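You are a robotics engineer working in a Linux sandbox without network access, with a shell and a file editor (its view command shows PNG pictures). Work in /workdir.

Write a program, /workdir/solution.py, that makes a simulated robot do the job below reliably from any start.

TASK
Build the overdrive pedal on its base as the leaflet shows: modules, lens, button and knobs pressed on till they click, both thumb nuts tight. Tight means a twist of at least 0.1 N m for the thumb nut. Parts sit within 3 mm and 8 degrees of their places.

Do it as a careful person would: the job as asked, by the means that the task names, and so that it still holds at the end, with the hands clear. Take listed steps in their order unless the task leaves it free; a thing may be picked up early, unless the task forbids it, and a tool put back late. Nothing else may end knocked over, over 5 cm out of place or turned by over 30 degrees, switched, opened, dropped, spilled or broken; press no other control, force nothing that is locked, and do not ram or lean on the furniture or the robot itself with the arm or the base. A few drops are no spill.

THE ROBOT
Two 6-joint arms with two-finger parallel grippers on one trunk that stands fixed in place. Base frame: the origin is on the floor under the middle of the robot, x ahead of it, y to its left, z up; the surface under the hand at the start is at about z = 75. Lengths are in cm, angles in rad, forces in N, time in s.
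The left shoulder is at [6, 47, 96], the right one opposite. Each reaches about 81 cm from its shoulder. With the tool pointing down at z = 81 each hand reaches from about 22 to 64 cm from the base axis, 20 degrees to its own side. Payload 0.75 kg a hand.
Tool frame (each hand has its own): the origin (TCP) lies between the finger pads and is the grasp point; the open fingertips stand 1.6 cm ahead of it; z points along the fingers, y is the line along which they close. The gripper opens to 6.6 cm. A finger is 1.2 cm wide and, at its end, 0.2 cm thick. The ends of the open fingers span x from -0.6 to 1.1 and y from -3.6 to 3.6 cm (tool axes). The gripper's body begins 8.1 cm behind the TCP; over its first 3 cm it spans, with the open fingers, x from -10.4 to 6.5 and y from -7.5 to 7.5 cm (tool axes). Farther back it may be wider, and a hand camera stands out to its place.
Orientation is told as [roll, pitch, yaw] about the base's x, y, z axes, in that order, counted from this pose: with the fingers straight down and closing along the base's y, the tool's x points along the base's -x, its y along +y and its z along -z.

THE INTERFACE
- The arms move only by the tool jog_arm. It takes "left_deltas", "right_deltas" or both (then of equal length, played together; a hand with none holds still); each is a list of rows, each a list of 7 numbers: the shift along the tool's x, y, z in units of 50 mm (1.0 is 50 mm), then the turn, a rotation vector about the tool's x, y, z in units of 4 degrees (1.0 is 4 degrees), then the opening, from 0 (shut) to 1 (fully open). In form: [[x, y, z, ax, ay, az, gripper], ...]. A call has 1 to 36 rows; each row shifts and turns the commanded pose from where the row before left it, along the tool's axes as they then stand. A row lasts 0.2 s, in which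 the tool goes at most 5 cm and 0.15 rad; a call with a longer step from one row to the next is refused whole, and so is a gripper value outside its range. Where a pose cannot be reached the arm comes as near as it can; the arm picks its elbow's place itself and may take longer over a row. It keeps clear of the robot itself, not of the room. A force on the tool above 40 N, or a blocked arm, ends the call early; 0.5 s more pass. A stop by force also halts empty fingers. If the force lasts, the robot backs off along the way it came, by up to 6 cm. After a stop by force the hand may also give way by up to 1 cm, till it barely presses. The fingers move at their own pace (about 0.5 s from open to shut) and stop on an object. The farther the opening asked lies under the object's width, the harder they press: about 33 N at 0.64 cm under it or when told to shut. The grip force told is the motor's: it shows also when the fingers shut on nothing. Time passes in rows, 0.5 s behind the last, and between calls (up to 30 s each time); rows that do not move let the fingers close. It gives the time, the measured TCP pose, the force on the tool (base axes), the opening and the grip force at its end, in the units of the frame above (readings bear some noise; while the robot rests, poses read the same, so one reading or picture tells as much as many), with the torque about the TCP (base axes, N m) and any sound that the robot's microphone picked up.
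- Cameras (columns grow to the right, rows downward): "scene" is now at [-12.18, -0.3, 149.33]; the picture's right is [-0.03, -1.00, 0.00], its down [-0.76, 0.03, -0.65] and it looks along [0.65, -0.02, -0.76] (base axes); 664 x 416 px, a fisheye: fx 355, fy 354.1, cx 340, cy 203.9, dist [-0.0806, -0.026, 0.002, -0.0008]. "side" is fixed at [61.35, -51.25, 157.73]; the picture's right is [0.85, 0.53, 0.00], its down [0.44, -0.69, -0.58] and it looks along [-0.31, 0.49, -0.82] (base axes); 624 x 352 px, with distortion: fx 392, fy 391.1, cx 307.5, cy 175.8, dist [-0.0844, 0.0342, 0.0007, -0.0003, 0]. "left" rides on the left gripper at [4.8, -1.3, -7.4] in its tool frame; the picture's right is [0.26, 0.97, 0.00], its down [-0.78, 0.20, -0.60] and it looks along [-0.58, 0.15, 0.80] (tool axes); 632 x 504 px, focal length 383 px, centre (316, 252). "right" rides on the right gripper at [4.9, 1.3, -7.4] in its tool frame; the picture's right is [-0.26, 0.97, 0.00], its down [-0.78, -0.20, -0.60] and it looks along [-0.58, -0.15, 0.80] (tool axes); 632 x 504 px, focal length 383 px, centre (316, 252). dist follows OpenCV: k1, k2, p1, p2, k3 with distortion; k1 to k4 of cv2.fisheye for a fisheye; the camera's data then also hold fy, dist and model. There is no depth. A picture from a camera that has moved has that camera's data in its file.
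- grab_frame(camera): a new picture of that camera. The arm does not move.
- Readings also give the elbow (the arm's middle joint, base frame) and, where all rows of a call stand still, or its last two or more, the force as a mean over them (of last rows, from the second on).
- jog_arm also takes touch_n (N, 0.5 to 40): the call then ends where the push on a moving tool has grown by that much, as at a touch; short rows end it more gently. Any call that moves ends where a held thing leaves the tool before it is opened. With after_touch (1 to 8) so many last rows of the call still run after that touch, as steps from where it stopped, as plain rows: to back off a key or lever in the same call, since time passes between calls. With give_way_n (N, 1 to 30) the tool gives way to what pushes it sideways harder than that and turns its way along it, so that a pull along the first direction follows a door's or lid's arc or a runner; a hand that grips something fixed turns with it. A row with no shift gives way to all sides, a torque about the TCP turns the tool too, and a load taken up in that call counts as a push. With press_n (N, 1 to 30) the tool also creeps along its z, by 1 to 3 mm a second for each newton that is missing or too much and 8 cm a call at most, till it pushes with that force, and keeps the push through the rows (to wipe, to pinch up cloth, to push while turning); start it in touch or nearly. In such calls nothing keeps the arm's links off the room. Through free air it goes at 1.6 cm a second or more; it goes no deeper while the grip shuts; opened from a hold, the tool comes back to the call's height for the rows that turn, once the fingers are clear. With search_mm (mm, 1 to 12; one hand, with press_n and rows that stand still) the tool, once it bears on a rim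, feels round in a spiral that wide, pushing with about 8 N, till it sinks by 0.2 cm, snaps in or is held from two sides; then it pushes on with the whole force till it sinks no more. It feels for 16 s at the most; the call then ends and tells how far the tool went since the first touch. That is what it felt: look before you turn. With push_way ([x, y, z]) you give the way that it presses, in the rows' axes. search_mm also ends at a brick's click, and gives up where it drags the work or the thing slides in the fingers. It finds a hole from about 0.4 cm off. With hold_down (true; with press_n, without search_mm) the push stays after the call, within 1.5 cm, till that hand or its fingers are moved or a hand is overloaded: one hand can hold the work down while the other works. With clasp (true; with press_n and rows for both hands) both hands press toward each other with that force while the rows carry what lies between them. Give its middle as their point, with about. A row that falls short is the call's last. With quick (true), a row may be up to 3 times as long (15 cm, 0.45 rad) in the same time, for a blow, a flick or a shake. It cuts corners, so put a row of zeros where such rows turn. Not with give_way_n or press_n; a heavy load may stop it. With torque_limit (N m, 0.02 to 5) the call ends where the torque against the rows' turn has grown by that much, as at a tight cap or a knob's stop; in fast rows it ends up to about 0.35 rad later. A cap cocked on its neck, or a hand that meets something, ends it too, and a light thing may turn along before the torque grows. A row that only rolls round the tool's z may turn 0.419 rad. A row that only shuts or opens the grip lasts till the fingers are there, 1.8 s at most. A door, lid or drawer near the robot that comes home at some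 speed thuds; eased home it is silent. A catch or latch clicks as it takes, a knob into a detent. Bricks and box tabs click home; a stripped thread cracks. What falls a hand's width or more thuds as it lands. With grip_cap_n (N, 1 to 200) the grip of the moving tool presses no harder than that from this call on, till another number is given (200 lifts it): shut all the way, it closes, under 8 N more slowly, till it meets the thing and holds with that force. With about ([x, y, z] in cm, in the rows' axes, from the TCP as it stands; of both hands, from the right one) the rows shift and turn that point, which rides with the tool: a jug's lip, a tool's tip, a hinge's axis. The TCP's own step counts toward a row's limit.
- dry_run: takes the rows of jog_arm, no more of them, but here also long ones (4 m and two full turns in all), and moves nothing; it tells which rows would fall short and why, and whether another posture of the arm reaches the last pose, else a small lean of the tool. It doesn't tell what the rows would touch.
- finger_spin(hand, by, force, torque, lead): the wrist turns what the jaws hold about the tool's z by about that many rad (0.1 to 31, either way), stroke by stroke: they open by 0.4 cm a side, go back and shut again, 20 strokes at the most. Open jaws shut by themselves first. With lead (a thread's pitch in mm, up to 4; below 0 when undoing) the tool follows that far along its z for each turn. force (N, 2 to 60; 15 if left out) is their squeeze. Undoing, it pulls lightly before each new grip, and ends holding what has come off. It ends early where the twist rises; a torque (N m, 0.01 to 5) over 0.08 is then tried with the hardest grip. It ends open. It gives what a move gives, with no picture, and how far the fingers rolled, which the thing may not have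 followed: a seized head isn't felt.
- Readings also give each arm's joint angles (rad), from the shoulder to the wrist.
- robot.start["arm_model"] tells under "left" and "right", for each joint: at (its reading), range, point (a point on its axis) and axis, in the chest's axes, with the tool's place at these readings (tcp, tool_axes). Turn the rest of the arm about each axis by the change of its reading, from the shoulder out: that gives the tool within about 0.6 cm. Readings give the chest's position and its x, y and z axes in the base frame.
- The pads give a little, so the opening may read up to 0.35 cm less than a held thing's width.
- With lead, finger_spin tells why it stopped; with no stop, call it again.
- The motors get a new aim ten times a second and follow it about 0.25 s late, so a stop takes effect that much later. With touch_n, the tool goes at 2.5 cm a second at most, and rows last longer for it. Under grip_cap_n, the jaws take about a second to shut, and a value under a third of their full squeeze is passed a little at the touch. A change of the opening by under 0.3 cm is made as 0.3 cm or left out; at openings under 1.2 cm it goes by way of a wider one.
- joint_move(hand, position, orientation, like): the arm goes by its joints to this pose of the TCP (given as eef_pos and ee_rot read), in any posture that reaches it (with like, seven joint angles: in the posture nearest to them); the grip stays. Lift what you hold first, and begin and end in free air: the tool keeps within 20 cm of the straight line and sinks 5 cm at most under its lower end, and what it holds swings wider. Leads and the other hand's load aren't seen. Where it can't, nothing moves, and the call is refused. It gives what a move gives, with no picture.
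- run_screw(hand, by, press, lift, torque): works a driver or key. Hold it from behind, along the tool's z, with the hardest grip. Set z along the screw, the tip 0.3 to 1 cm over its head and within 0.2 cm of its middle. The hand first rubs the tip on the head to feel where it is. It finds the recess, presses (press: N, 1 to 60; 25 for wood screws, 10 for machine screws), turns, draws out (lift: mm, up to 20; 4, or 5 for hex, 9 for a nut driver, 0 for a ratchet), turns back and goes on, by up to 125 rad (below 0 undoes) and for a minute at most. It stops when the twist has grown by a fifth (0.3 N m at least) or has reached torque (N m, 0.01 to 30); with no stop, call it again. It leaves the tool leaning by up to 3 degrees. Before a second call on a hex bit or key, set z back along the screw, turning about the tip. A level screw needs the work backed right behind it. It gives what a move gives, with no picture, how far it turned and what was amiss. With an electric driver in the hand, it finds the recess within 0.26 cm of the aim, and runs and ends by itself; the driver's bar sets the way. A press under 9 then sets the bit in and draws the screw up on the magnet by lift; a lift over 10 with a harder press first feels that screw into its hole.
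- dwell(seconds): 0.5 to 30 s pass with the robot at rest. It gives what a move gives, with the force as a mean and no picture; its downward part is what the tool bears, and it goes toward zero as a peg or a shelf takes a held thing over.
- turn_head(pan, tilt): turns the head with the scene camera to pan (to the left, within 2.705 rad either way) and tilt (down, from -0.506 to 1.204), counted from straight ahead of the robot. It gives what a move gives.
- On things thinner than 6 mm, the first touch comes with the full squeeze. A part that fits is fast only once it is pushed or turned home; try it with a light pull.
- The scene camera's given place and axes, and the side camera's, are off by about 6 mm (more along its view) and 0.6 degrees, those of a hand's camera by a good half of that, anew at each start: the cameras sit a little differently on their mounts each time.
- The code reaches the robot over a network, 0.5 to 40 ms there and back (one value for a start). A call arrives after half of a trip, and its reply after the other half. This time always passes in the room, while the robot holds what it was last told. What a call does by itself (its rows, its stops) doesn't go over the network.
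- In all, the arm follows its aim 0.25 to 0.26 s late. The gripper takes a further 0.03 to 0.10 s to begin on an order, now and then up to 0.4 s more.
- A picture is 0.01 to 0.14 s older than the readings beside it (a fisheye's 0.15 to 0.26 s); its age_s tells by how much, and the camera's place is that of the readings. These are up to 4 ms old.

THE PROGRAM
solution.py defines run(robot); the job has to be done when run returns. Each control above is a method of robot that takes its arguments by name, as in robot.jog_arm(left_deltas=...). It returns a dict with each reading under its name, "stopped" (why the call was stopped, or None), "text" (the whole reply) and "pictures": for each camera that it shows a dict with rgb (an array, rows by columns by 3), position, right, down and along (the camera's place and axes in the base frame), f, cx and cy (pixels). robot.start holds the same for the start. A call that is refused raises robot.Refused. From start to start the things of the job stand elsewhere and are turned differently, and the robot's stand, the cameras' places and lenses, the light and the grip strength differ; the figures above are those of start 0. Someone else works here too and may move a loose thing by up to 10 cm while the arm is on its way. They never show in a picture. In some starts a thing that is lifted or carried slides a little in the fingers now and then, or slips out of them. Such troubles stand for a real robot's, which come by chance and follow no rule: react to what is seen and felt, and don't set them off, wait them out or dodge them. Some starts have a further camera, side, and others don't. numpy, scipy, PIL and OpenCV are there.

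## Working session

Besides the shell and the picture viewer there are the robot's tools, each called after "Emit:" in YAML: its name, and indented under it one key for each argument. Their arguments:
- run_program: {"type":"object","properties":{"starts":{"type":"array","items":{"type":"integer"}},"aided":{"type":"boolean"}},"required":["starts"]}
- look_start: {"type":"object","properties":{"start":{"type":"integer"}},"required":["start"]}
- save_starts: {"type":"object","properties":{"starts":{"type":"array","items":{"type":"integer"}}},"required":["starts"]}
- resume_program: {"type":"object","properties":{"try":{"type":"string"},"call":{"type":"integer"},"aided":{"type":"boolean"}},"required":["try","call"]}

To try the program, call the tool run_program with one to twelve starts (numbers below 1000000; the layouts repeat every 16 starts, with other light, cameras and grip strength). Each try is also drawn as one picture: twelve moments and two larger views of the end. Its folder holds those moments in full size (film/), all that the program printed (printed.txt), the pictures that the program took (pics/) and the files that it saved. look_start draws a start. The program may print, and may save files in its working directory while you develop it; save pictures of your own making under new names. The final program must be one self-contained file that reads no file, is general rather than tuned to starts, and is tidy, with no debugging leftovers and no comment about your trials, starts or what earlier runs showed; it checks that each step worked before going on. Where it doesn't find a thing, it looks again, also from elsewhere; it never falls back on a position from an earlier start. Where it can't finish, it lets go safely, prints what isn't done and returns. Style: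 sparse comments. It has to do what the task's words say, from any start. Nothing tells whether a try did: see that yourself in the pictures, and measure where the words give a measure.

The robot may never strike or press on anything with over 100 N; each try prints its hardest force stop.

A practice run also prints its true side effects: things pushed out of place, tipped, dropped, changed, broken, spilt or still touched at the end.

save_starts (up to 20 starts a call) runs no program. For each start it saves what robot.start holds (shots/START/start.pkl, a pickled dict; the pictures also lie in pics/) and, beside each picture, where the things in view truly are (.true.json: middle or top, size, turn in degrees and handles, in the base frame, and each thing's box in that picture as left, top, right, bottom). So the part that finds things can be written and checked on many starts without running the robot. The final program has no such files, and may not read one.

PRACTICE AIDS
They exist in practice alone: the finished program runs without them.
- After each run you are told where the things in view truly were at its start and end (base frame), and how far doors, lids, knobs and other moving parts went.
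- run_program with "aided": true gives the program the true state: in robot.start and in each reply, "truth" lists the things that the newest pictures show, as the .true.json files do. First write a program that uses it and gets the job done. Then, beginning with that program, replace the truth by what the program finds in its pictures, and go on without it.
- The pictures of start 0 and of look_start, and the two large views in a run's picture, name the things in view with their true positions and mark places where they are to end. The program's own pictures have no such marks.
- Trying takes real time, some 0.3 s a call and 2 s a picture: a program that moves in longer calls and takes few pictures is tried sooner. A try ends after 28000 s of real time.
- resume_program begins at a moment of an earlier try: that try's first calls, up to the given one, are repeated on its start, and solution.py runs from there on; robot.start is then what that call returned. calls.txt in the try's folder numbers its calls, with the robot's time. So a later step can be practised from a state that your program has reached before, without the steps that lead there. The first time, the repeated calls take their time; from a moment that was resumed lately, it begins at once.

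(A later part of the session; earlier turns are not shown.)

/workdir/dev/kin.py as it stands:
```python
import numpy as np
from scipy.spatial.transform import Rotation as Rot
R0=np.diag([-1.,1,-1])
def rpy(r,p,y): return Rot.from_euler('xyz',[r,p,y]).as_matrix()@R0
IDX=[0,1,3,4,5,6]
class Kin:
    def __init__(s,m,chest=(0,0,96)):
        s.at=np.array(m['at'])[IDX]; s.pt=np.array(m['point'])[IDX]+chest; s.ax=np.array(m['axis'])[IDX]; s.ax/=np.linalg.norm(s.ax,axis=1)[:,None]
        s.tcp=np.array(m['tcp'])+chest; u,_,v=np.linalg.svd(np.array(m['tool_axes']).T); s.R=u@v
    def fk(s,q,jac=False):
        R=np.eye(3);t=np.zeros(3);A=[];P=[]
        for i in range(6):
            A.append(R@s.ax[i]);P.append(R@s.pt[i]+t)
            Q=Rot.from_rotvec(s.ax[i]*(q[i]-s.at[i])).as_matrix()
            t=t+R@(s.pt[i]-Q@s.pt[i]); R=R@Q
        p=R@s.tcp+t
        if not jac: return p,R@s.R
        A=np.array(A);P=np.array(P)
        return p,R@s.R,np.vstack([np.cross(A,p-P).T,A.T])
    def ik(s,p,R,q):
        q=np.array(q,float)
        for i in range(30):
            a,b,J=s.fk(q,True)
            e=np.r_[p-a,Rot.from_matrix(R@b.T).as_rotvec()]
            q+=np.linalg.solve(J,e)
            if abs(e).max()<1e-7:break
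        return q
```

View /workdir/start0/pics/000_scene.png

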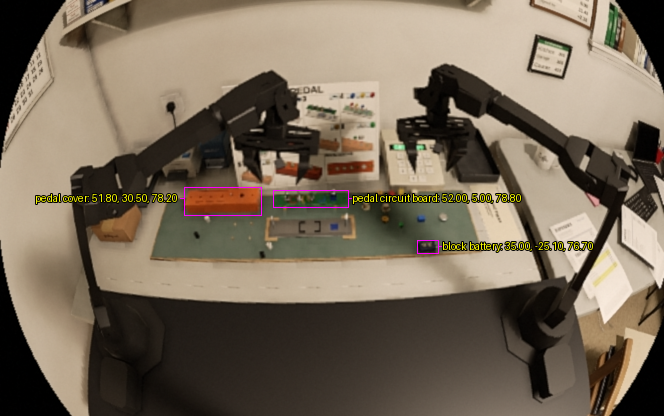

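```bash
cd /workdir && cat dev/mont.py && ls runs/009_start0/pics | head -50 && ls runs/004_start0/pics | wc -l && python -c "
import json
for s in [0,1,5]:
    import glob
    fs=glob.glob(f'shots/{s}/pics/*.true.json'); seen={}
    for f in fs:
        for t in json.load(open(f)) if isinstance(json.load(open(f)),list) else json.load(open(f)).get('things',[]):
            seen[json.dumps({k:v for k,v in t.items() if k!='box'})]=1
    print(s); 
    for k in seen: print('  ',k)
    break
"; cat dev/kfit.py; cat dev/ba.py
```

```text
import cv2,numpy as np,sys
# usage: mont.py out cols scale rot files...
out,cols,sc,rot=sys.argv[1],int(sys.argv[2]),float(sys.argv[3]),int(sys.argv[4])
ims=[]
for f in sys.argv[5:]:
    i=cv2.imread(f)
    if rot: i=cv2.rotate(i,cv2.ROTATE_180)
    i=cv2.resize(i,None,fx=sc,fy=sc,interpolation=cv2.INTER_CUBIC if sc>1 else cv2.INTER_AREA)
    cv2.putText(i,f.split('/')[-1][:-4],(3,14),0,0.5,(0,255,255),1)
    ims.append(i)
h=max(i.shape[0] for i in ims);w=max(i.shape[1] for i in ims)
ims=[cv2.copyMakeBorder(i,0,h-i.shape[0],0,w-i.shape[1],0) for i in ims]
while len(ims)%cols: ims.append(ims[0]*0)
cv2.imwrite(out,np.vstack([np.hstack(ims[r:r+cols]) for r in range(0,len(ims),cols)]))
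000_left.json
000_left.png
000_right.json
000_right.png
000_scene.json
000_scene.png
000_side.json
000_side.png
008_right.json
008_right.png
011_right.json
011_right.png
015_right.json
015_right.png
018_right.json
018_right.png
022_right.json
022_right.png
025_right.json
025_right.png
029_right.json
029_right.png
034_right.json
034_right.png
037_right.json
037_right.png
041_right.json
041_right.png
044_right.json
044_right.png
048_right.json
048_right.png
051_right.json
051_right.png
055_right.json
055_right.png
064_right.json
064_right.png
069_right.json
069_right.png
074_right.json
074_right.png
079_right.json
079_right.png
086_right.json
086_right.png
091_right.json
091_right.png
096_right.json
096_right.png
152
0
   {"name": "block battery", "centre": [35.0, -25.1, 76.7], "size": [4.8, 2.6, 1.7], "yaw": -85.0, "tilt": 0, "foot_top_z": [75.9, 77.6]}
   {"name": "long spacer", "centre": [34.1, 17.0, 76.8], "size": [1.2, 1.2, 1.9], "yaw": 104.0, "tilt": 0, "foot_top_z": [75.9, 77.8]}
   {"name": "long spacer", "centre": [40.4, 36.5, 76.8], "size": [1.2, 1.2, 1.9], "yaw": 125.0, "tilt": 0, "foot_top_z": [75.9, 77.8]}
   {"name": "pedal circuit board", "centre": [52.0, 5.0, 78.8], "size": [20.6, 4.6, 3.8], "yaw": -90.0, "tilt": 0, "foot_top_z": [76.9, 80.7]}
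   {"name": "short spacer", "centre": [37.0, 15.4, 76.7], "size": [1.2, 1.2, 1.6], "yaw": -59.0, "tilt": 0, "foot_top_z": [75.9, 77.5]}
   {"name": "short spacer", "centre": [46.1, 34.3, 76.7], "size": [1.2, 1.2, 1.6], "yaw": -54.0, "tilt": 0, "foot_top_z": [75.9, 77.5]}
   {"name": "pedal cover", "centre": [51.8, 30.5, 78.2], "size": [22.0, 5.8, 4.5], "yaw": -90.0, "tilt": 0, "foot_top_z": [75.9, 80.4]}
   {"name": "tone module", "centre": [53.4, -18.2, 76.5], "size": [1.2, 2.0, 1.4], "yaw": 93.0, "tilt": 90, "foot_top_z": [75.9, 77.1]}
   {"name": "tone module", "centre": [53.8, -21.0, 76.6], "size": [1.2, 2.0, 1.4], "yaw": -96.0, "tilt": 0, "foot_top_z": [75.9, 77.3]}
   {"name": "tone module", "centre": [44.3, -25.2, 76.5], "size": [1.2, 2.0, 1.4], "yaw": 1.0, "tilt": 90, "foot_top_z": [75.9, 77.1]}
   {"name": "thumb nut", "centre": [44.2, -15.0, 76.5], "size": [1.7, 1.6, 1.3], "yaw": -47.0, "tilt": 0, "foot_top_z": [75.9, 77.2]}
   {"name": "thumb nut", "centre": [53.7, -14.7, 76.5], "size": [1.7, 1.6, 1.3], "yaw": 18.0, "tilt": 0, "foot_top_z": [75.9, 77.2]}
   {"name": "lamp lens", "centre": [42.5, -19.2, 76.4], "size": [1.2, 1.2, 1.1], "yaw": -23.0, "tilt": 0, "foot_top_z": [75.9, 77.0]}
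   {"name": "foot button", "centre": [44.3, -31.6, 76.5], "size": [2.3, 2.3, 1.2], "yaw": 173.0, "tilt": 0, "foot_top_z": [75.9, 77.1]}
   {"name": "pedal knob", "centre": [49.5, -10.4, 76.8], "size": [2.2, 2.1, 1.8], "yaw": 159.0, "tilt": 0, "foot_top_z": [75.9, 77.7]}
   {"name": "pedal knob", "centre": [48.5, -15.8, 76.8], "size": [2.2, 2.1, 1.8], "yaw": 88.0, "tilt": 0, "foot_top_z": [75.9, 77.7]}
import sys,pickle;sys.path.insert(0,'dev')
from kin import *
from scipy.optimize import least_squares
np.set_printoptions(precision=2,suppress=True,linewidth=200)
for run in sys.argv[2:]:
  st,log=pickle.load(open(run+'/log.pkl','rb'))
  out=pickle.load(open(run+'/'+sys.argv[1],'rb'))[0]
  for h in('left','right'):
    K=Kin(st['arm_model'][h],st['chest position'])
    Dt=[]
    for i,p,R,nn,ng in out:
        if log[i][0]!=h or nn<24: continue
        r=log[i][3];pic=log[i][4]['pictures'][h]
        Rc=np.array([pic['right'],pic['down'],pic['along']]).T;pc=np.array(pic['position'])
        q=np.array(r[h+'_joint angles'])[IDX]
        q=K.ik(np.array(r[h+'_eef_pos']),rpy(*r[h+'_ee_rot']),q)
        a,b,J=K.fk(q,True)
        qp=np.array(log[i-1][3][h+'_joint angles'])[IDX]
        # joint-space discrepancy
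        dR=R@Rc.T; pt=p+dR@(a-pc)
        e=np.r_[pt-a,Rot.from_matrix(dR).as_rotvec()]
        Jw=J.copy()
        com=a-b[:,2]*12
        tau=(J[:3]+np.cross(J[3:].T,com-a).T)[2]
        Dt.append((q,np.sign(q-qp),e,J,b,tau))
    def model(x,q,s,J,b,tau,use):
        dq=x[:6]+use[0]*x[12:18]*tau/30+use[1]*x[18:24]*s
        a0,b0=K.fk(q);a1,b1=K.fk(q+dq)
        a1=a1+b1@x[6:9]; b1=b1@Rot.from_rotvec(x[9:12]).as_matrix()
        return np.r_[a1-a0,Rot.from_matrix(b1@b0.T).as_rotvec()]
    for use in((0,0),(1,0),(1,1)):
        f=lambda x:np.r_[np.concatenate([(model(x,q,s,J,b,tau,use)-e)/[.1,.1,.1,.004,.004,.004] for q,s,e,J,b,tau in Dt]),x[:6]/0.06,x[6:9]/0.4,x[9:12]/0.007,x[12:]/0.03]
        o=least_squares(f,np.zeros(24),loss='soft_l1');x=o.x
        r=o.fun[:6*len(Dt)].reshape(-1,6)*[1,1,1,.229,.229,.229]
        print(run[-6:],h,len(Dt),use,'rms mm/deg',r.std(0),'\n    off',np.degrees(x[:6]),'mount',x[6:9],np.degrees(x[9:12]),'grav',np.degrees(x[12:18]),'lash',np.degrees(x[18:]))
import sys,pickle,cv2,numpy as np
from scipy.spatial.transform import Rotation as Rot
from scipy.optimize import least_squares
from scipy.sparse import lil_matrix
np.set_printoptions(precision=2,suppress=True,linewidth=200)
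run=sys.argv[1]
st,log=pickle.load(open(run+'/log.pkl','rb'))
idx=[i for i in range(len(log)) if i%36<30]
P=[log[i][4]['pictures'][log[i][0]] for i in idx]; H=[log[i][0] for i in idx]
def cam(p):
    R=np.array([p['right'],p['down'],p['along']]).T; u,_,v=np.linalg.svd(R); return np.array(p['position']),u@v
C0=[cam(p) for p in P]
mask={}
for h in('left','right'):
    m=np.percentile([p['rgb'].max(2) for p,hh in zip(P,H) if hh==h],85,axis=0)
    mask[h]=cv2.erode((m>85).astype(np.uint8)*255,np.ones((7,7)))
sift=cv2.SIFT_create(contrastThreshold=0.025,enable_precise_upscale=True)
F=[sift.detectAndCompute(cv2.cvtColor(p['rgb'],cv2.COLOR_RGB2GRAY),mask[h]) for p,h in zip(P,H)]
KP=[np.array([k.pt for k in f[0]]) for f in F]
bf=cv2.BFMatcher()
par={}
def find(a):
    while par.setdefault(a,a)!=a: a=par[a]
    return a
Km=np.array([[383,0,315.5],[0,383,251.5],[0,0,1.]])
for i in range(len(P)):
    for j in range(i):
        if C0[i][1][:,2]@C0[j][1][:,2]<0.75: continue
        m=[a for a,b in bf.knnMatch(F[i][1],F[j][1],k=2) if a.distance<0.7*b.distance]
        if len(m)<15: continue
        a=KP[i][[x.queryIdx for x in m]];b=KP[j][[x.trainIdx for x in m]]
        E,inl=cv2.findEssentialMat(a,b,Km,cv2.RANSAC,0.999,0.7)
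        if inl is None or inl.sum()<15: continue
        for x,k in zip(m,inl[:,0]):
            if k: par[find((i,x.queryIdx))]=find((j,x.trainIdx))
tr={}
for a in list(par): tr.setdefault(find(a),[]).append(a)
tr=[t for t in tr.values() if len(t)>=4 and len({a for a,b in t})==len(t)]
def tri(t,C):
    A=np.zeros((3,3));b=np.zeros(3)
    for i,k in t:
        d=C[i][1]@np.r_[(KP[i][k]-[315.5,251.5])/383,1];d/=np.linalg.norm(d);M=np.eye(3)-np.outer(d,d);A+=M;b+=M@C[i][0]
    return np.linalg.solve(A,b),np.linalg.eigvalsh(A)[0]/len(t)
tr=[t for t in tr if tri(t,C0)[1]>0.004]
gi=np.zeros(0,int);gX=np.zeros((0,3));gu=np.zeros((0,2))
N=len(P);p0=np.array([c[0] for c in C0]);R0=np.array([c[1] for c in C0])
def cams(x): return p0+x[:6*N].reshape(N,6)[:,:3], Rot.from_rotvec(x[:6*N].reshape(N,6)[:,3:]).as_matrix()@R0
def proj(p,R,X,k):
    Y=np.einsum('nji,nj->ni',R,X-p);u=Y[:,:2]/Y[:,2:]; return u*(1+k[3]*(u**2).sum(1)[:,None])*(383+k[0])+[315.5+k[1],251.5+k[2]]
x=np.zeros(6*N+4)

def ground(p,R):
    gc=[]
    for n,i in enumerate(idx):
        hsv=cv2.cvtColor(P[n]['rgb'],cv2.COLOR_RGB2HSV).astype(int);h,sa,v=hsv[...,0],hsv[...,1],hsv[...,2]
        r,g,b=P[n]['rgb'].astype(float).transpose(2,0,1)+4
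        for t in st['truth']:
            m={'thumb nut':r>1.25*g,'lamp lens':g>1.5*r,'short spacer':(r>0.98*g)&(v>60),'foot button':(r>0.98*g)&(v>50),'pedal knob':(r>0.99*g)&(v>40)}.get(t['name'])
            if m is None or t['centre'][0]>51 or t['foot_top_z'][0]<75.5: continue
            d=(np.array(t['centre'])-p[n])@R[n]
            if d[2]<5 or d[2]>40: continue
            u=d[:2]/d[2]*383+[315.5,251.5];rad=t['size'][0]/2*383/d[2]
            if not(2*rad<u[0]<632-2*rad and 2*rad<u[1]<504-2*rad) or mask[H[n]][int(u[1]-2*rad):int(u[1]+2*rad),int(u[0]-2*rad):int(u[0]+2*rad)].min()==0: continue
            k,lab,stt,cen=cv2.connectedComponentsWithStats(m.astype(np.uint8))
            for j in range(1,k):
                if np.linalg.norm(cen[j]-u)<1.3*383/d[2] and 0.9<stt[j,4]/(3.14*rad**2)<2.4: gc.append((n,t['centre'],stt[j,:2]+(stt[j,2:4]-1)/2))
    return np.array([g[0] for g in gc]),np.array([g[1] for g in gc]),np.array([g[2] for g in gc])
X=None
for it in range(5):
    p,R=cams(x)
    if it>=2: gi,gX,gu=ground(p,R)
    C=list(zip(p,R))
    X=np.array([tri(t,C)[0] for t in tr])
    oi=np.array([a for t in tr for a,b in t]);oj=np.array([j for j,t in enumerate(tr) for a in t]);ou=np.array([KP[a][b] for t in tr for a,b in t])
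    def res(z):
        p,R=cams(z);k=z[6*N:6*N+4]*[1,1,1,0.01];Xs=z[6*N+4:].reshape(-1,3)
        return np.r_[(proj(p[oi],R[oi],Xs[oj],k)-ou).ravel()/0.4,(proj(p[gi],R[gi],gX,k)-gu).ravel()/1.0,(z[:6*N].reshape(N,6)/[.7,.7,.7,.05,.05,.05]).ravel()]
    z=np.r_[x,X.ravel()]
    import scipy.sparse as sp, scipy.sparse.linalg as sl
    for g in range(12):
        r=res(z);no=2*len(oi);ng=2*len(gi);rows=[];cols=[];vals=[]
        ci=np.r_[np.repeat(oi,2),np.repeat(gi,2),np.repeat(np.arange(N),6)]
        for a in range(6):
            d=np.zeros(len(z));d[a:6*N:6]=1e-6;rows.append(np.arange(len(r)));cols.append(ci*6+a);vals.append((res(z+d)-r)/1e-6)
        for a in range(4):
            d=np.zeros(len(z));d[6*N+a]=1e-6;rows.append(np.arange(len(r)));cols.append(np.full(len(r),6*N+a));vals.append((res(z+d)-r)/1e-6*(it>2))
        for a in range(3):
            d=np.zeros(len(z));d[6*N+4+a::3]=1e-6;rows.append(np.arange(no));cols.append(6*N+4+np.repeat(oj,2)*3+a);vals.append(((res(z+d)-r)/1e-6)[:no])
        J=sp.csr_matrix((np.concatenate(vals),(np.concatenate(rows),np.concatenate(cols))),shape=(len(r),len(z)))
        w=1/(1+(r/(max(3,60/2**g) if it==0 else 2))**2)
        z=z-sl.spsolve((J.T@sp.diags(w)@J+1e-3*sp.eye(len(z))).tocsc(),J.T@(w*r))
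    x=z[:6*N+4];r=res(z);e=np.hypot(*(r[:no].reshape(-1,2).T))*0.4
    print(len(tr),np.median(e),'gc',np.median(abs(r[no:no+ng])),np.median(r[no:no+ng].reshape(-1,2),0),x[6*N:])
    bad=set(oj[e>(4 if it==0 else 1.5)]);Xk=z[6*N+4:].reshape(-1,3);tr=[t for j,t in enumerate(tr) if j not in bad]
p,R=cams(x)
out=[]
for n,i in enumerate(idx):
    nn=(oi==n).sum()
    if n%3==0: print(i,H[n],nn,(gi==n).sum(),x[6*n:6*n+3],np.degrees(x[6*n+3:6*n+6]))
    out.append((i,p[n],R[n],nn,(gi==n).sum()))
pickle.dump((out,Xk,x[6*N:]),open(run+'/ba.pkl','wb'))
```

```bash
cd /workdir && cat > dev/show.py <<'E'
import sys,pickle,cv2,numpy as np
# show.py log.pkl out cols scale idx...
st,log=pickle.load(open(sys.argv[1],'rb'));out,cols,sc=sys.argv[2],int(sys.argv[3]),float(sys.argv[4]);ims=[]
for a in sys.argv[5:]:
    l=log[int(a)];i=cv2.rotate(l[4]['pictures'][l[0]]['rgb'][...,::-1].copy(),cv2.ROTATE_180)
    i=cv2.resize(i,None,fx=sc,fy=sc,interpolation=cv2.INTER_CUBIC if sc>1 else cv2.INTER_AREA);cv2.putText(i,a,(3,14),0,0.5,(0,255,255),1);ims.append(i)
while len(ims)%cols: ims.append(ims[0]*0)
cv2.imwrite(out,np.vstack([np.hstack(ims[r:r+cols]) for r in range(0,len(ims),cols)]))
E
python dev/show.py runs/009_start0/log.pkl /tmp/a.png 3 1 14 18 22 27 29 31; python dev/show.py runs/009_start0/log.pkl /tmp/b.png 3 1 0 2 4 9 33 34
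```

```text
(no output)
```

View /tmp/a.png

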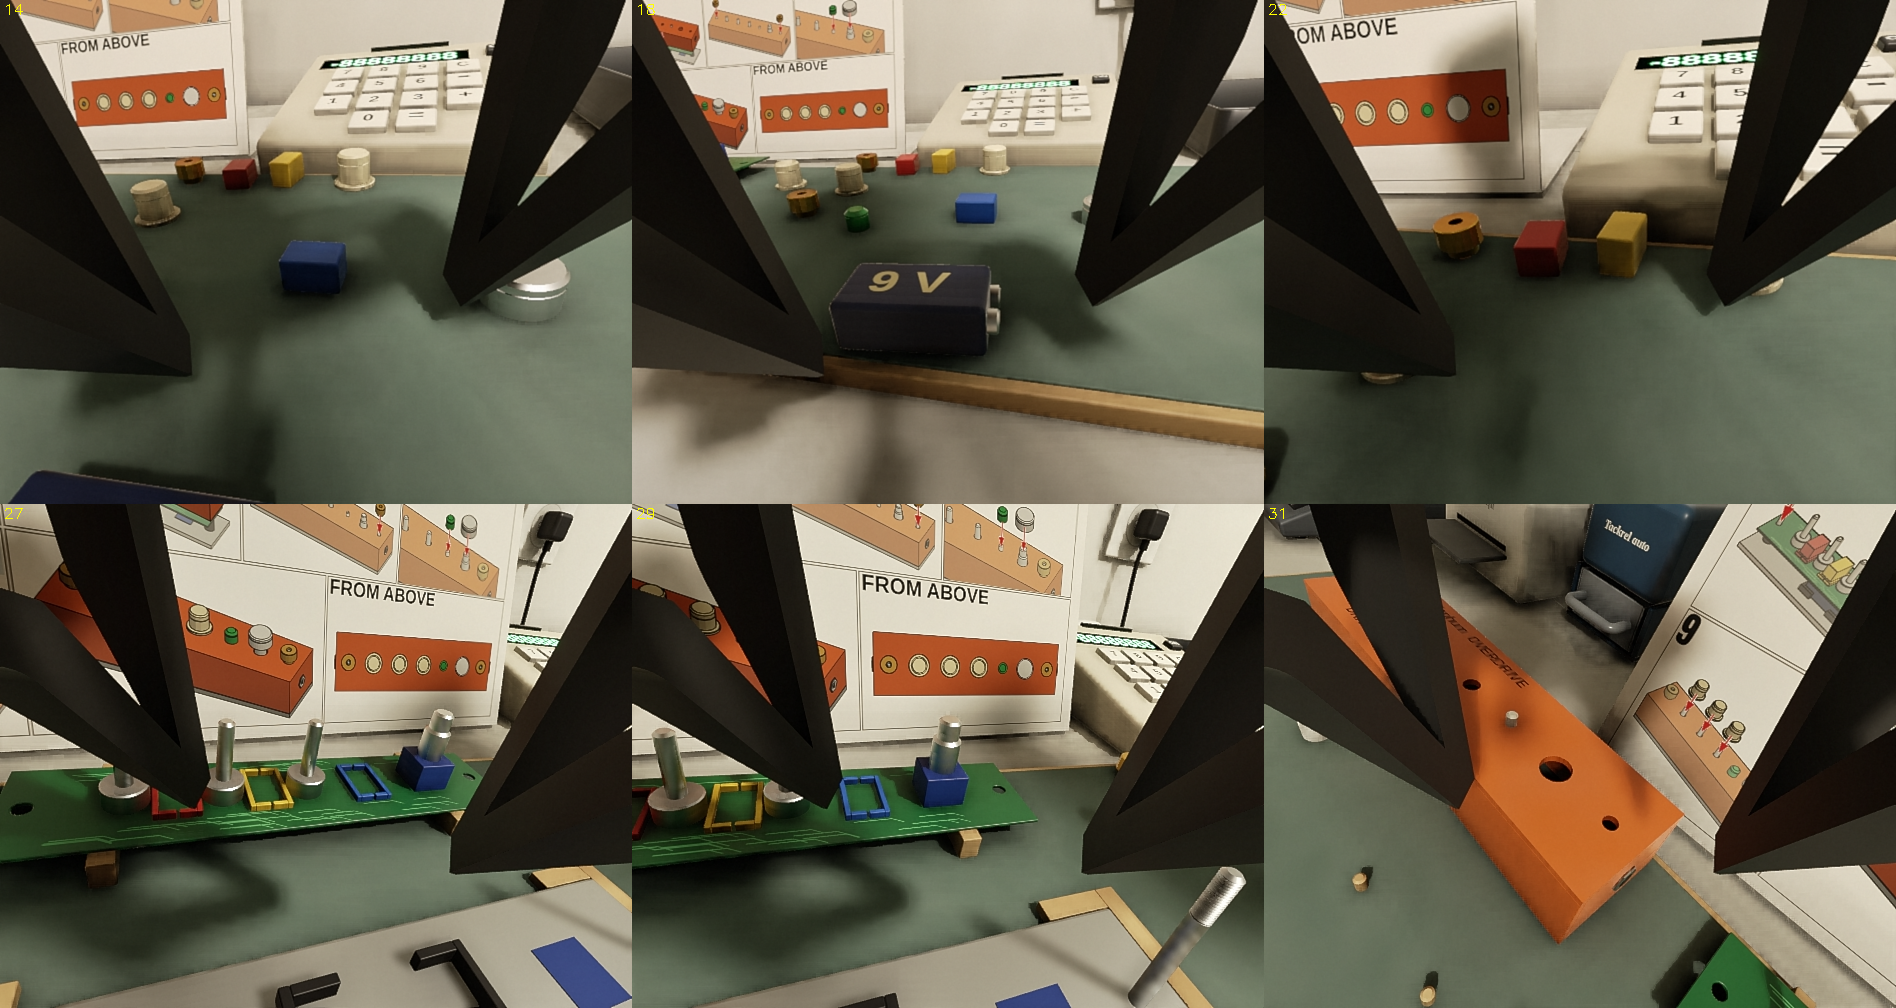

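View /tmp/b.png

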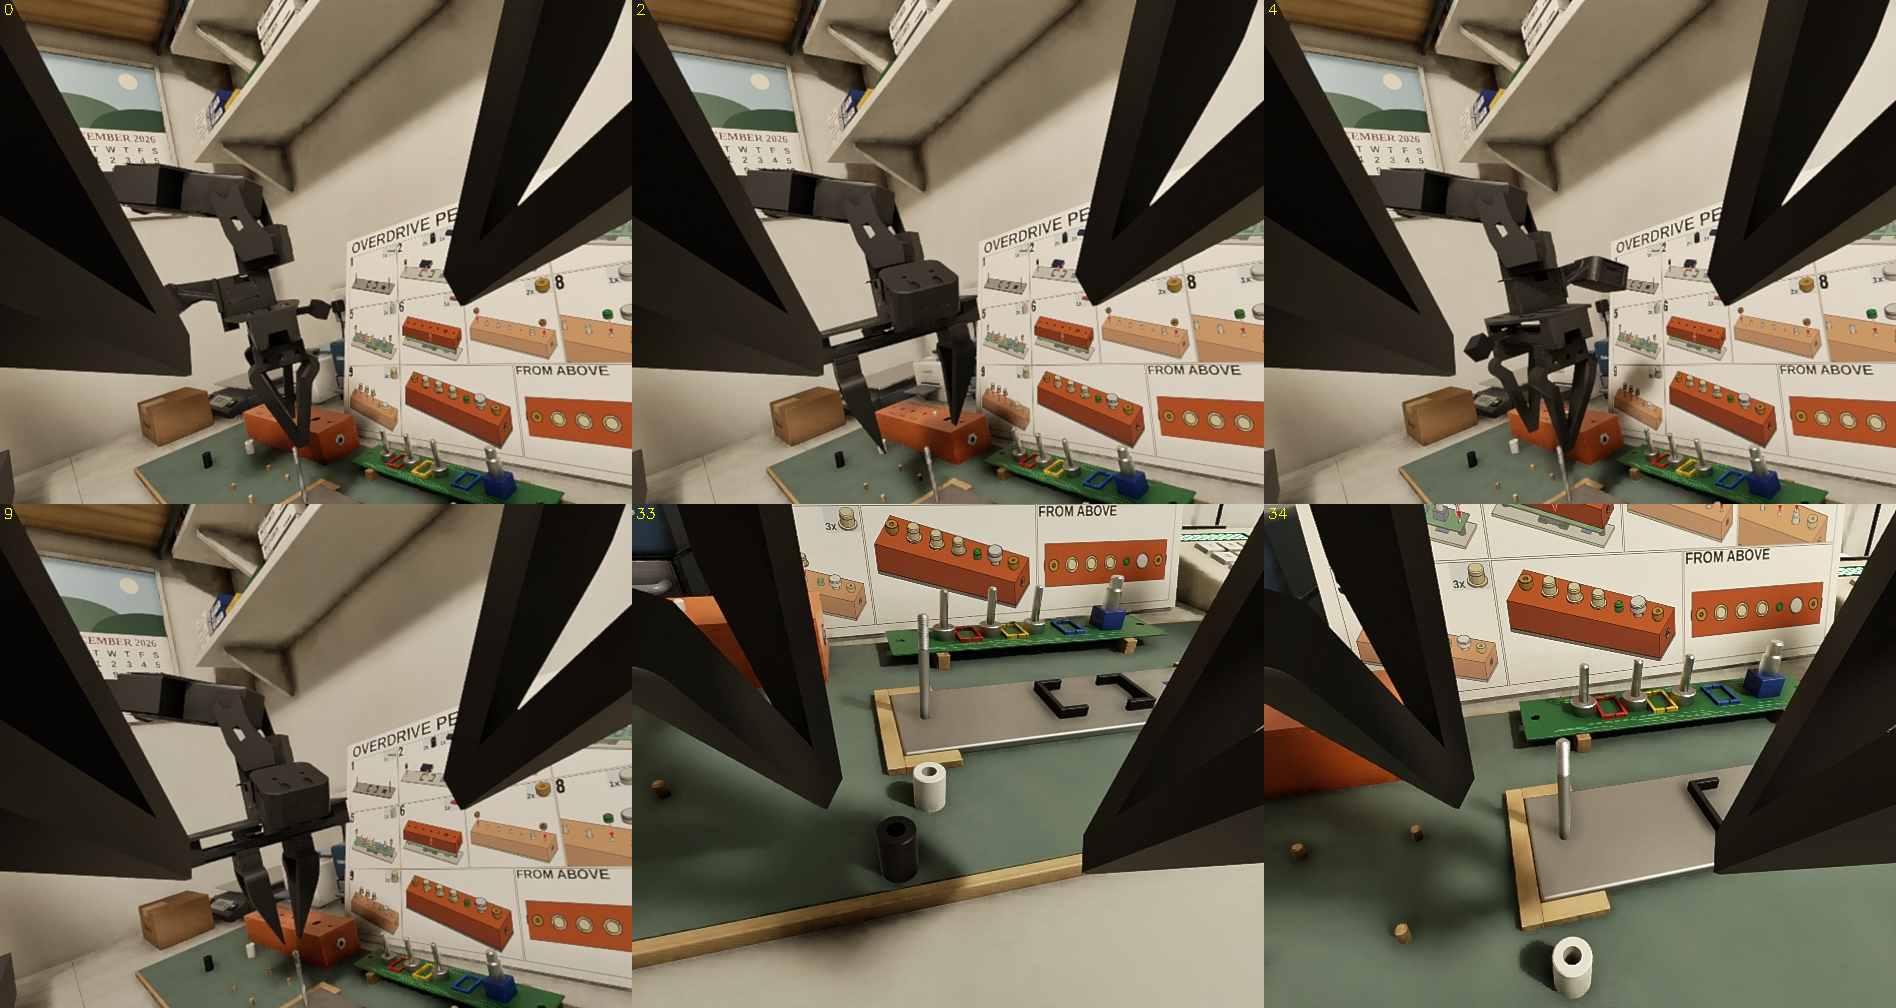

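```bash
cd /workdir && python dev/mont.py /tmp/a.png 4 0.72 1 $(for i in 0 1 2 3 4 5 6 7 8 9 10 11; do ls shots/$i/pics/*left.png; done); python -c "
import pickle,numpy as np
for s in range(16):
    st=pickle.load(open(f'shots/{s}/start.pkl','rb'));p=st['pictures']['left'];print(s,st['chest position'],np.round(st['chest axes'][0],4),p['f'],p['cx'],p['cy'],st['pictures']['right']['f'],list(st['pictures']),st['left_grip_width'],st['left_eef_pos'])
print(st.keys(),p.keys(),st['arm_model']['left'])
"
```

```text
0 [0.02, -0.0, 95.99] [ 1.e+00 -4.e-04  0.e+00] 383.0 316.0 252.0 383.0 ['scene', 'right', 'left', 'side'] 6.59 [34.17, 9.11, 104.17]
1 [-0.03, 0.0, 96.0] [ 1.e+00 -4.e-04  0.e+00] 383.0 316.0 252.0 383.0 ['scene', 'right', 'left', 'side'] 6.59 [34.56, 7.26, 99.25]
2 [-0.0, -0.01, 96.03] [ 1.e+00 -4.e-04  0.e+00] 383.0 316.0 252.0 383.0 ['scene', 'right', 'left', 'side'] 6.6 [28.67, 3.64, 103.62]
3 [-0.01, 0.0, 95.99] [ 1.e+00 -4.e-04  0.e+00] 383.0 316.0 252.0 383.0 ['scene', 'right', 'left', 'side'] 6.6 [34.15, 8.87, 96.47]
4 [0.01, -0.01, 95.98] [1. 0. 0.] 383.0 316.0 252.0 383.0 ['scene', 'right', 'left', 'side'] 6.61 [27.5, 8.97, 106.3]
5 [-0.0, -0.0, 96.0] [ 1.e+00 -4.e-04  0.e+00] 383.0 316.0 252.0 383.0 ['scene', 'right', 'left', 'side'] 6.6 [33.8, 10.31, 100.55]
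6 [0.01, 0.01, 96.0] [ 1.e+00 -4.e-04  0.e+00] 383.0 316.0 252.0 383.0 ['scene', 'right', 'left', 'side'] 6.6 [32.42, 14.2, 105.1]
7 [0.0, -0.01, 96.01] [ 1.e+00 -4.e-04  0.e+00] 383.0 316.0 252.0 383.0 ['scene', 'right', 'left', 'side'] 6.59 [34.37, 23.74, 105.03]
8 [0.0, 0.0, 96.0] [ 1.e+00 -4.e-04  0.e+00] 383.0 316.0 252.0 383.0 ['scene', 'right', 'left', 'side'] 6.61 [28.5, 5.1, 105.36]
9 [-0.01, -0.0, 96.0] [ 1.e+00 -4.e-04  0.e+00] 383.0 316.0 252.0 383.0 ['scene', 'right', 'left', 'side'] 6.59 [36.72, 19.93, 98.65]
10 [-0.01, 0.02, 96.0] [ 1.e+00 -4.e-04  0.e+00] 383.0 316.0 252.0 383.0 ['scene', 'right', 'left', 'side'] 6.59 [28.04, 7.34, 104.33]
11 [0.01, -0.0, 96.01] [ 1.e+00 -4.e-04  0.e+00] 383.0 316.0 252.0 383.0 ['scene', 'right', 'left', 'side'] 6.6 [34.21, 8.7, 100.36]
12 [0.02, 0.01, 96.0] [1. 0. 0.] 383.0 316.0 252.0 383.0 ['scene', 'right', 'left', 'side'] 6.61 [31.93, 15.18, 101.49]
13 [0.03, -0.0, 95.99] [ 1.e+00 -4.e-04  0.e+00] 383.0 316.0 252.0 383.0 ['scene', 'right', 'left', 'side'] 6.6 [26.19, 12.36, 108.73]
14 [-0.01, -0.01, 95.98] [ 1.e+00 -4.e-04  0.e+00] 383.0 316.0 252.0 383.0 ['scene', 'right', 'left', 'side'] 6.61 [27.81, 8.02, 106.17]
15 [0.02, 0.01, 96.0] [ 1.e+00 -4.e-04  0.e+00] 383.0 316.0 252.0 383.0 ['scene', 'right', 'left', 'side'] 6.6 [32.2, 14.63, 101.88]
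dict_keys(['stopped', 'text', 'clock', 'left_eef_pos', 'left_ee_rot', 'left_wrist_force', 'left_ft_torque', 'left_grip_width', 'left_grasp_force', 'left_joint angles', 'left_elbow', 'right_eef_pos', 'right_ee_rot', 'right_wrist_force', 'right_ft_torque', 'right_grip_width', 'right_grasp_force', 'right_joint angles', 'right_elbow', 'chest position', 'chest axes', 'head pan, tilt', 'pictures', 'arm_model']) dict_keys(['position', 'right', 'down', 'along', 'f', 'cx', 'cy', 'age_s', 'rgb']) {'at': [0.89029, 0.21276, 0.00017, 1.43169, 0.00017, 1.51931, 0.88541], 'range': [[-3.05433, 3.05433], [-1.81514, 1.22173], [0.0, 0.0], [0.03491, 3.10669], [-3.05433, 3.05433], [-1.8326, 2.19911], [-3.05433, 3.05433]], 'point': [[6.0, 47.0, -4.81], [6.0, 47.0, 0.0], [6.0, 47.0, 0.0], [13.65, 37.55, 28.07], [26.2, 22.05, 26.59], [32.47, 14.3, 25.86], [32.32, 14.47, 15.39]], 'axis': [[0.0, 0.0, -1.0], [0.7773, 0.6291, 0.0], [0.0, 0.0, 0.0], [0.7773, 0.6291, 0.0], [-0.6274, 0.7752, 0.0736], [0.7773, 0.6292, -0.0002], [0.0141, -0.0171, 0.9998]], 'slides': [False, False, False, False, False, False, False], 'tcp': [32.2, 14.64, 5.89], 'tool_axes': [[-0.9999, 0.004, 0.0133], [0.0042, 0.9998, 0.017], [-0.0133, 0.0171, -0.9998]]}
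```

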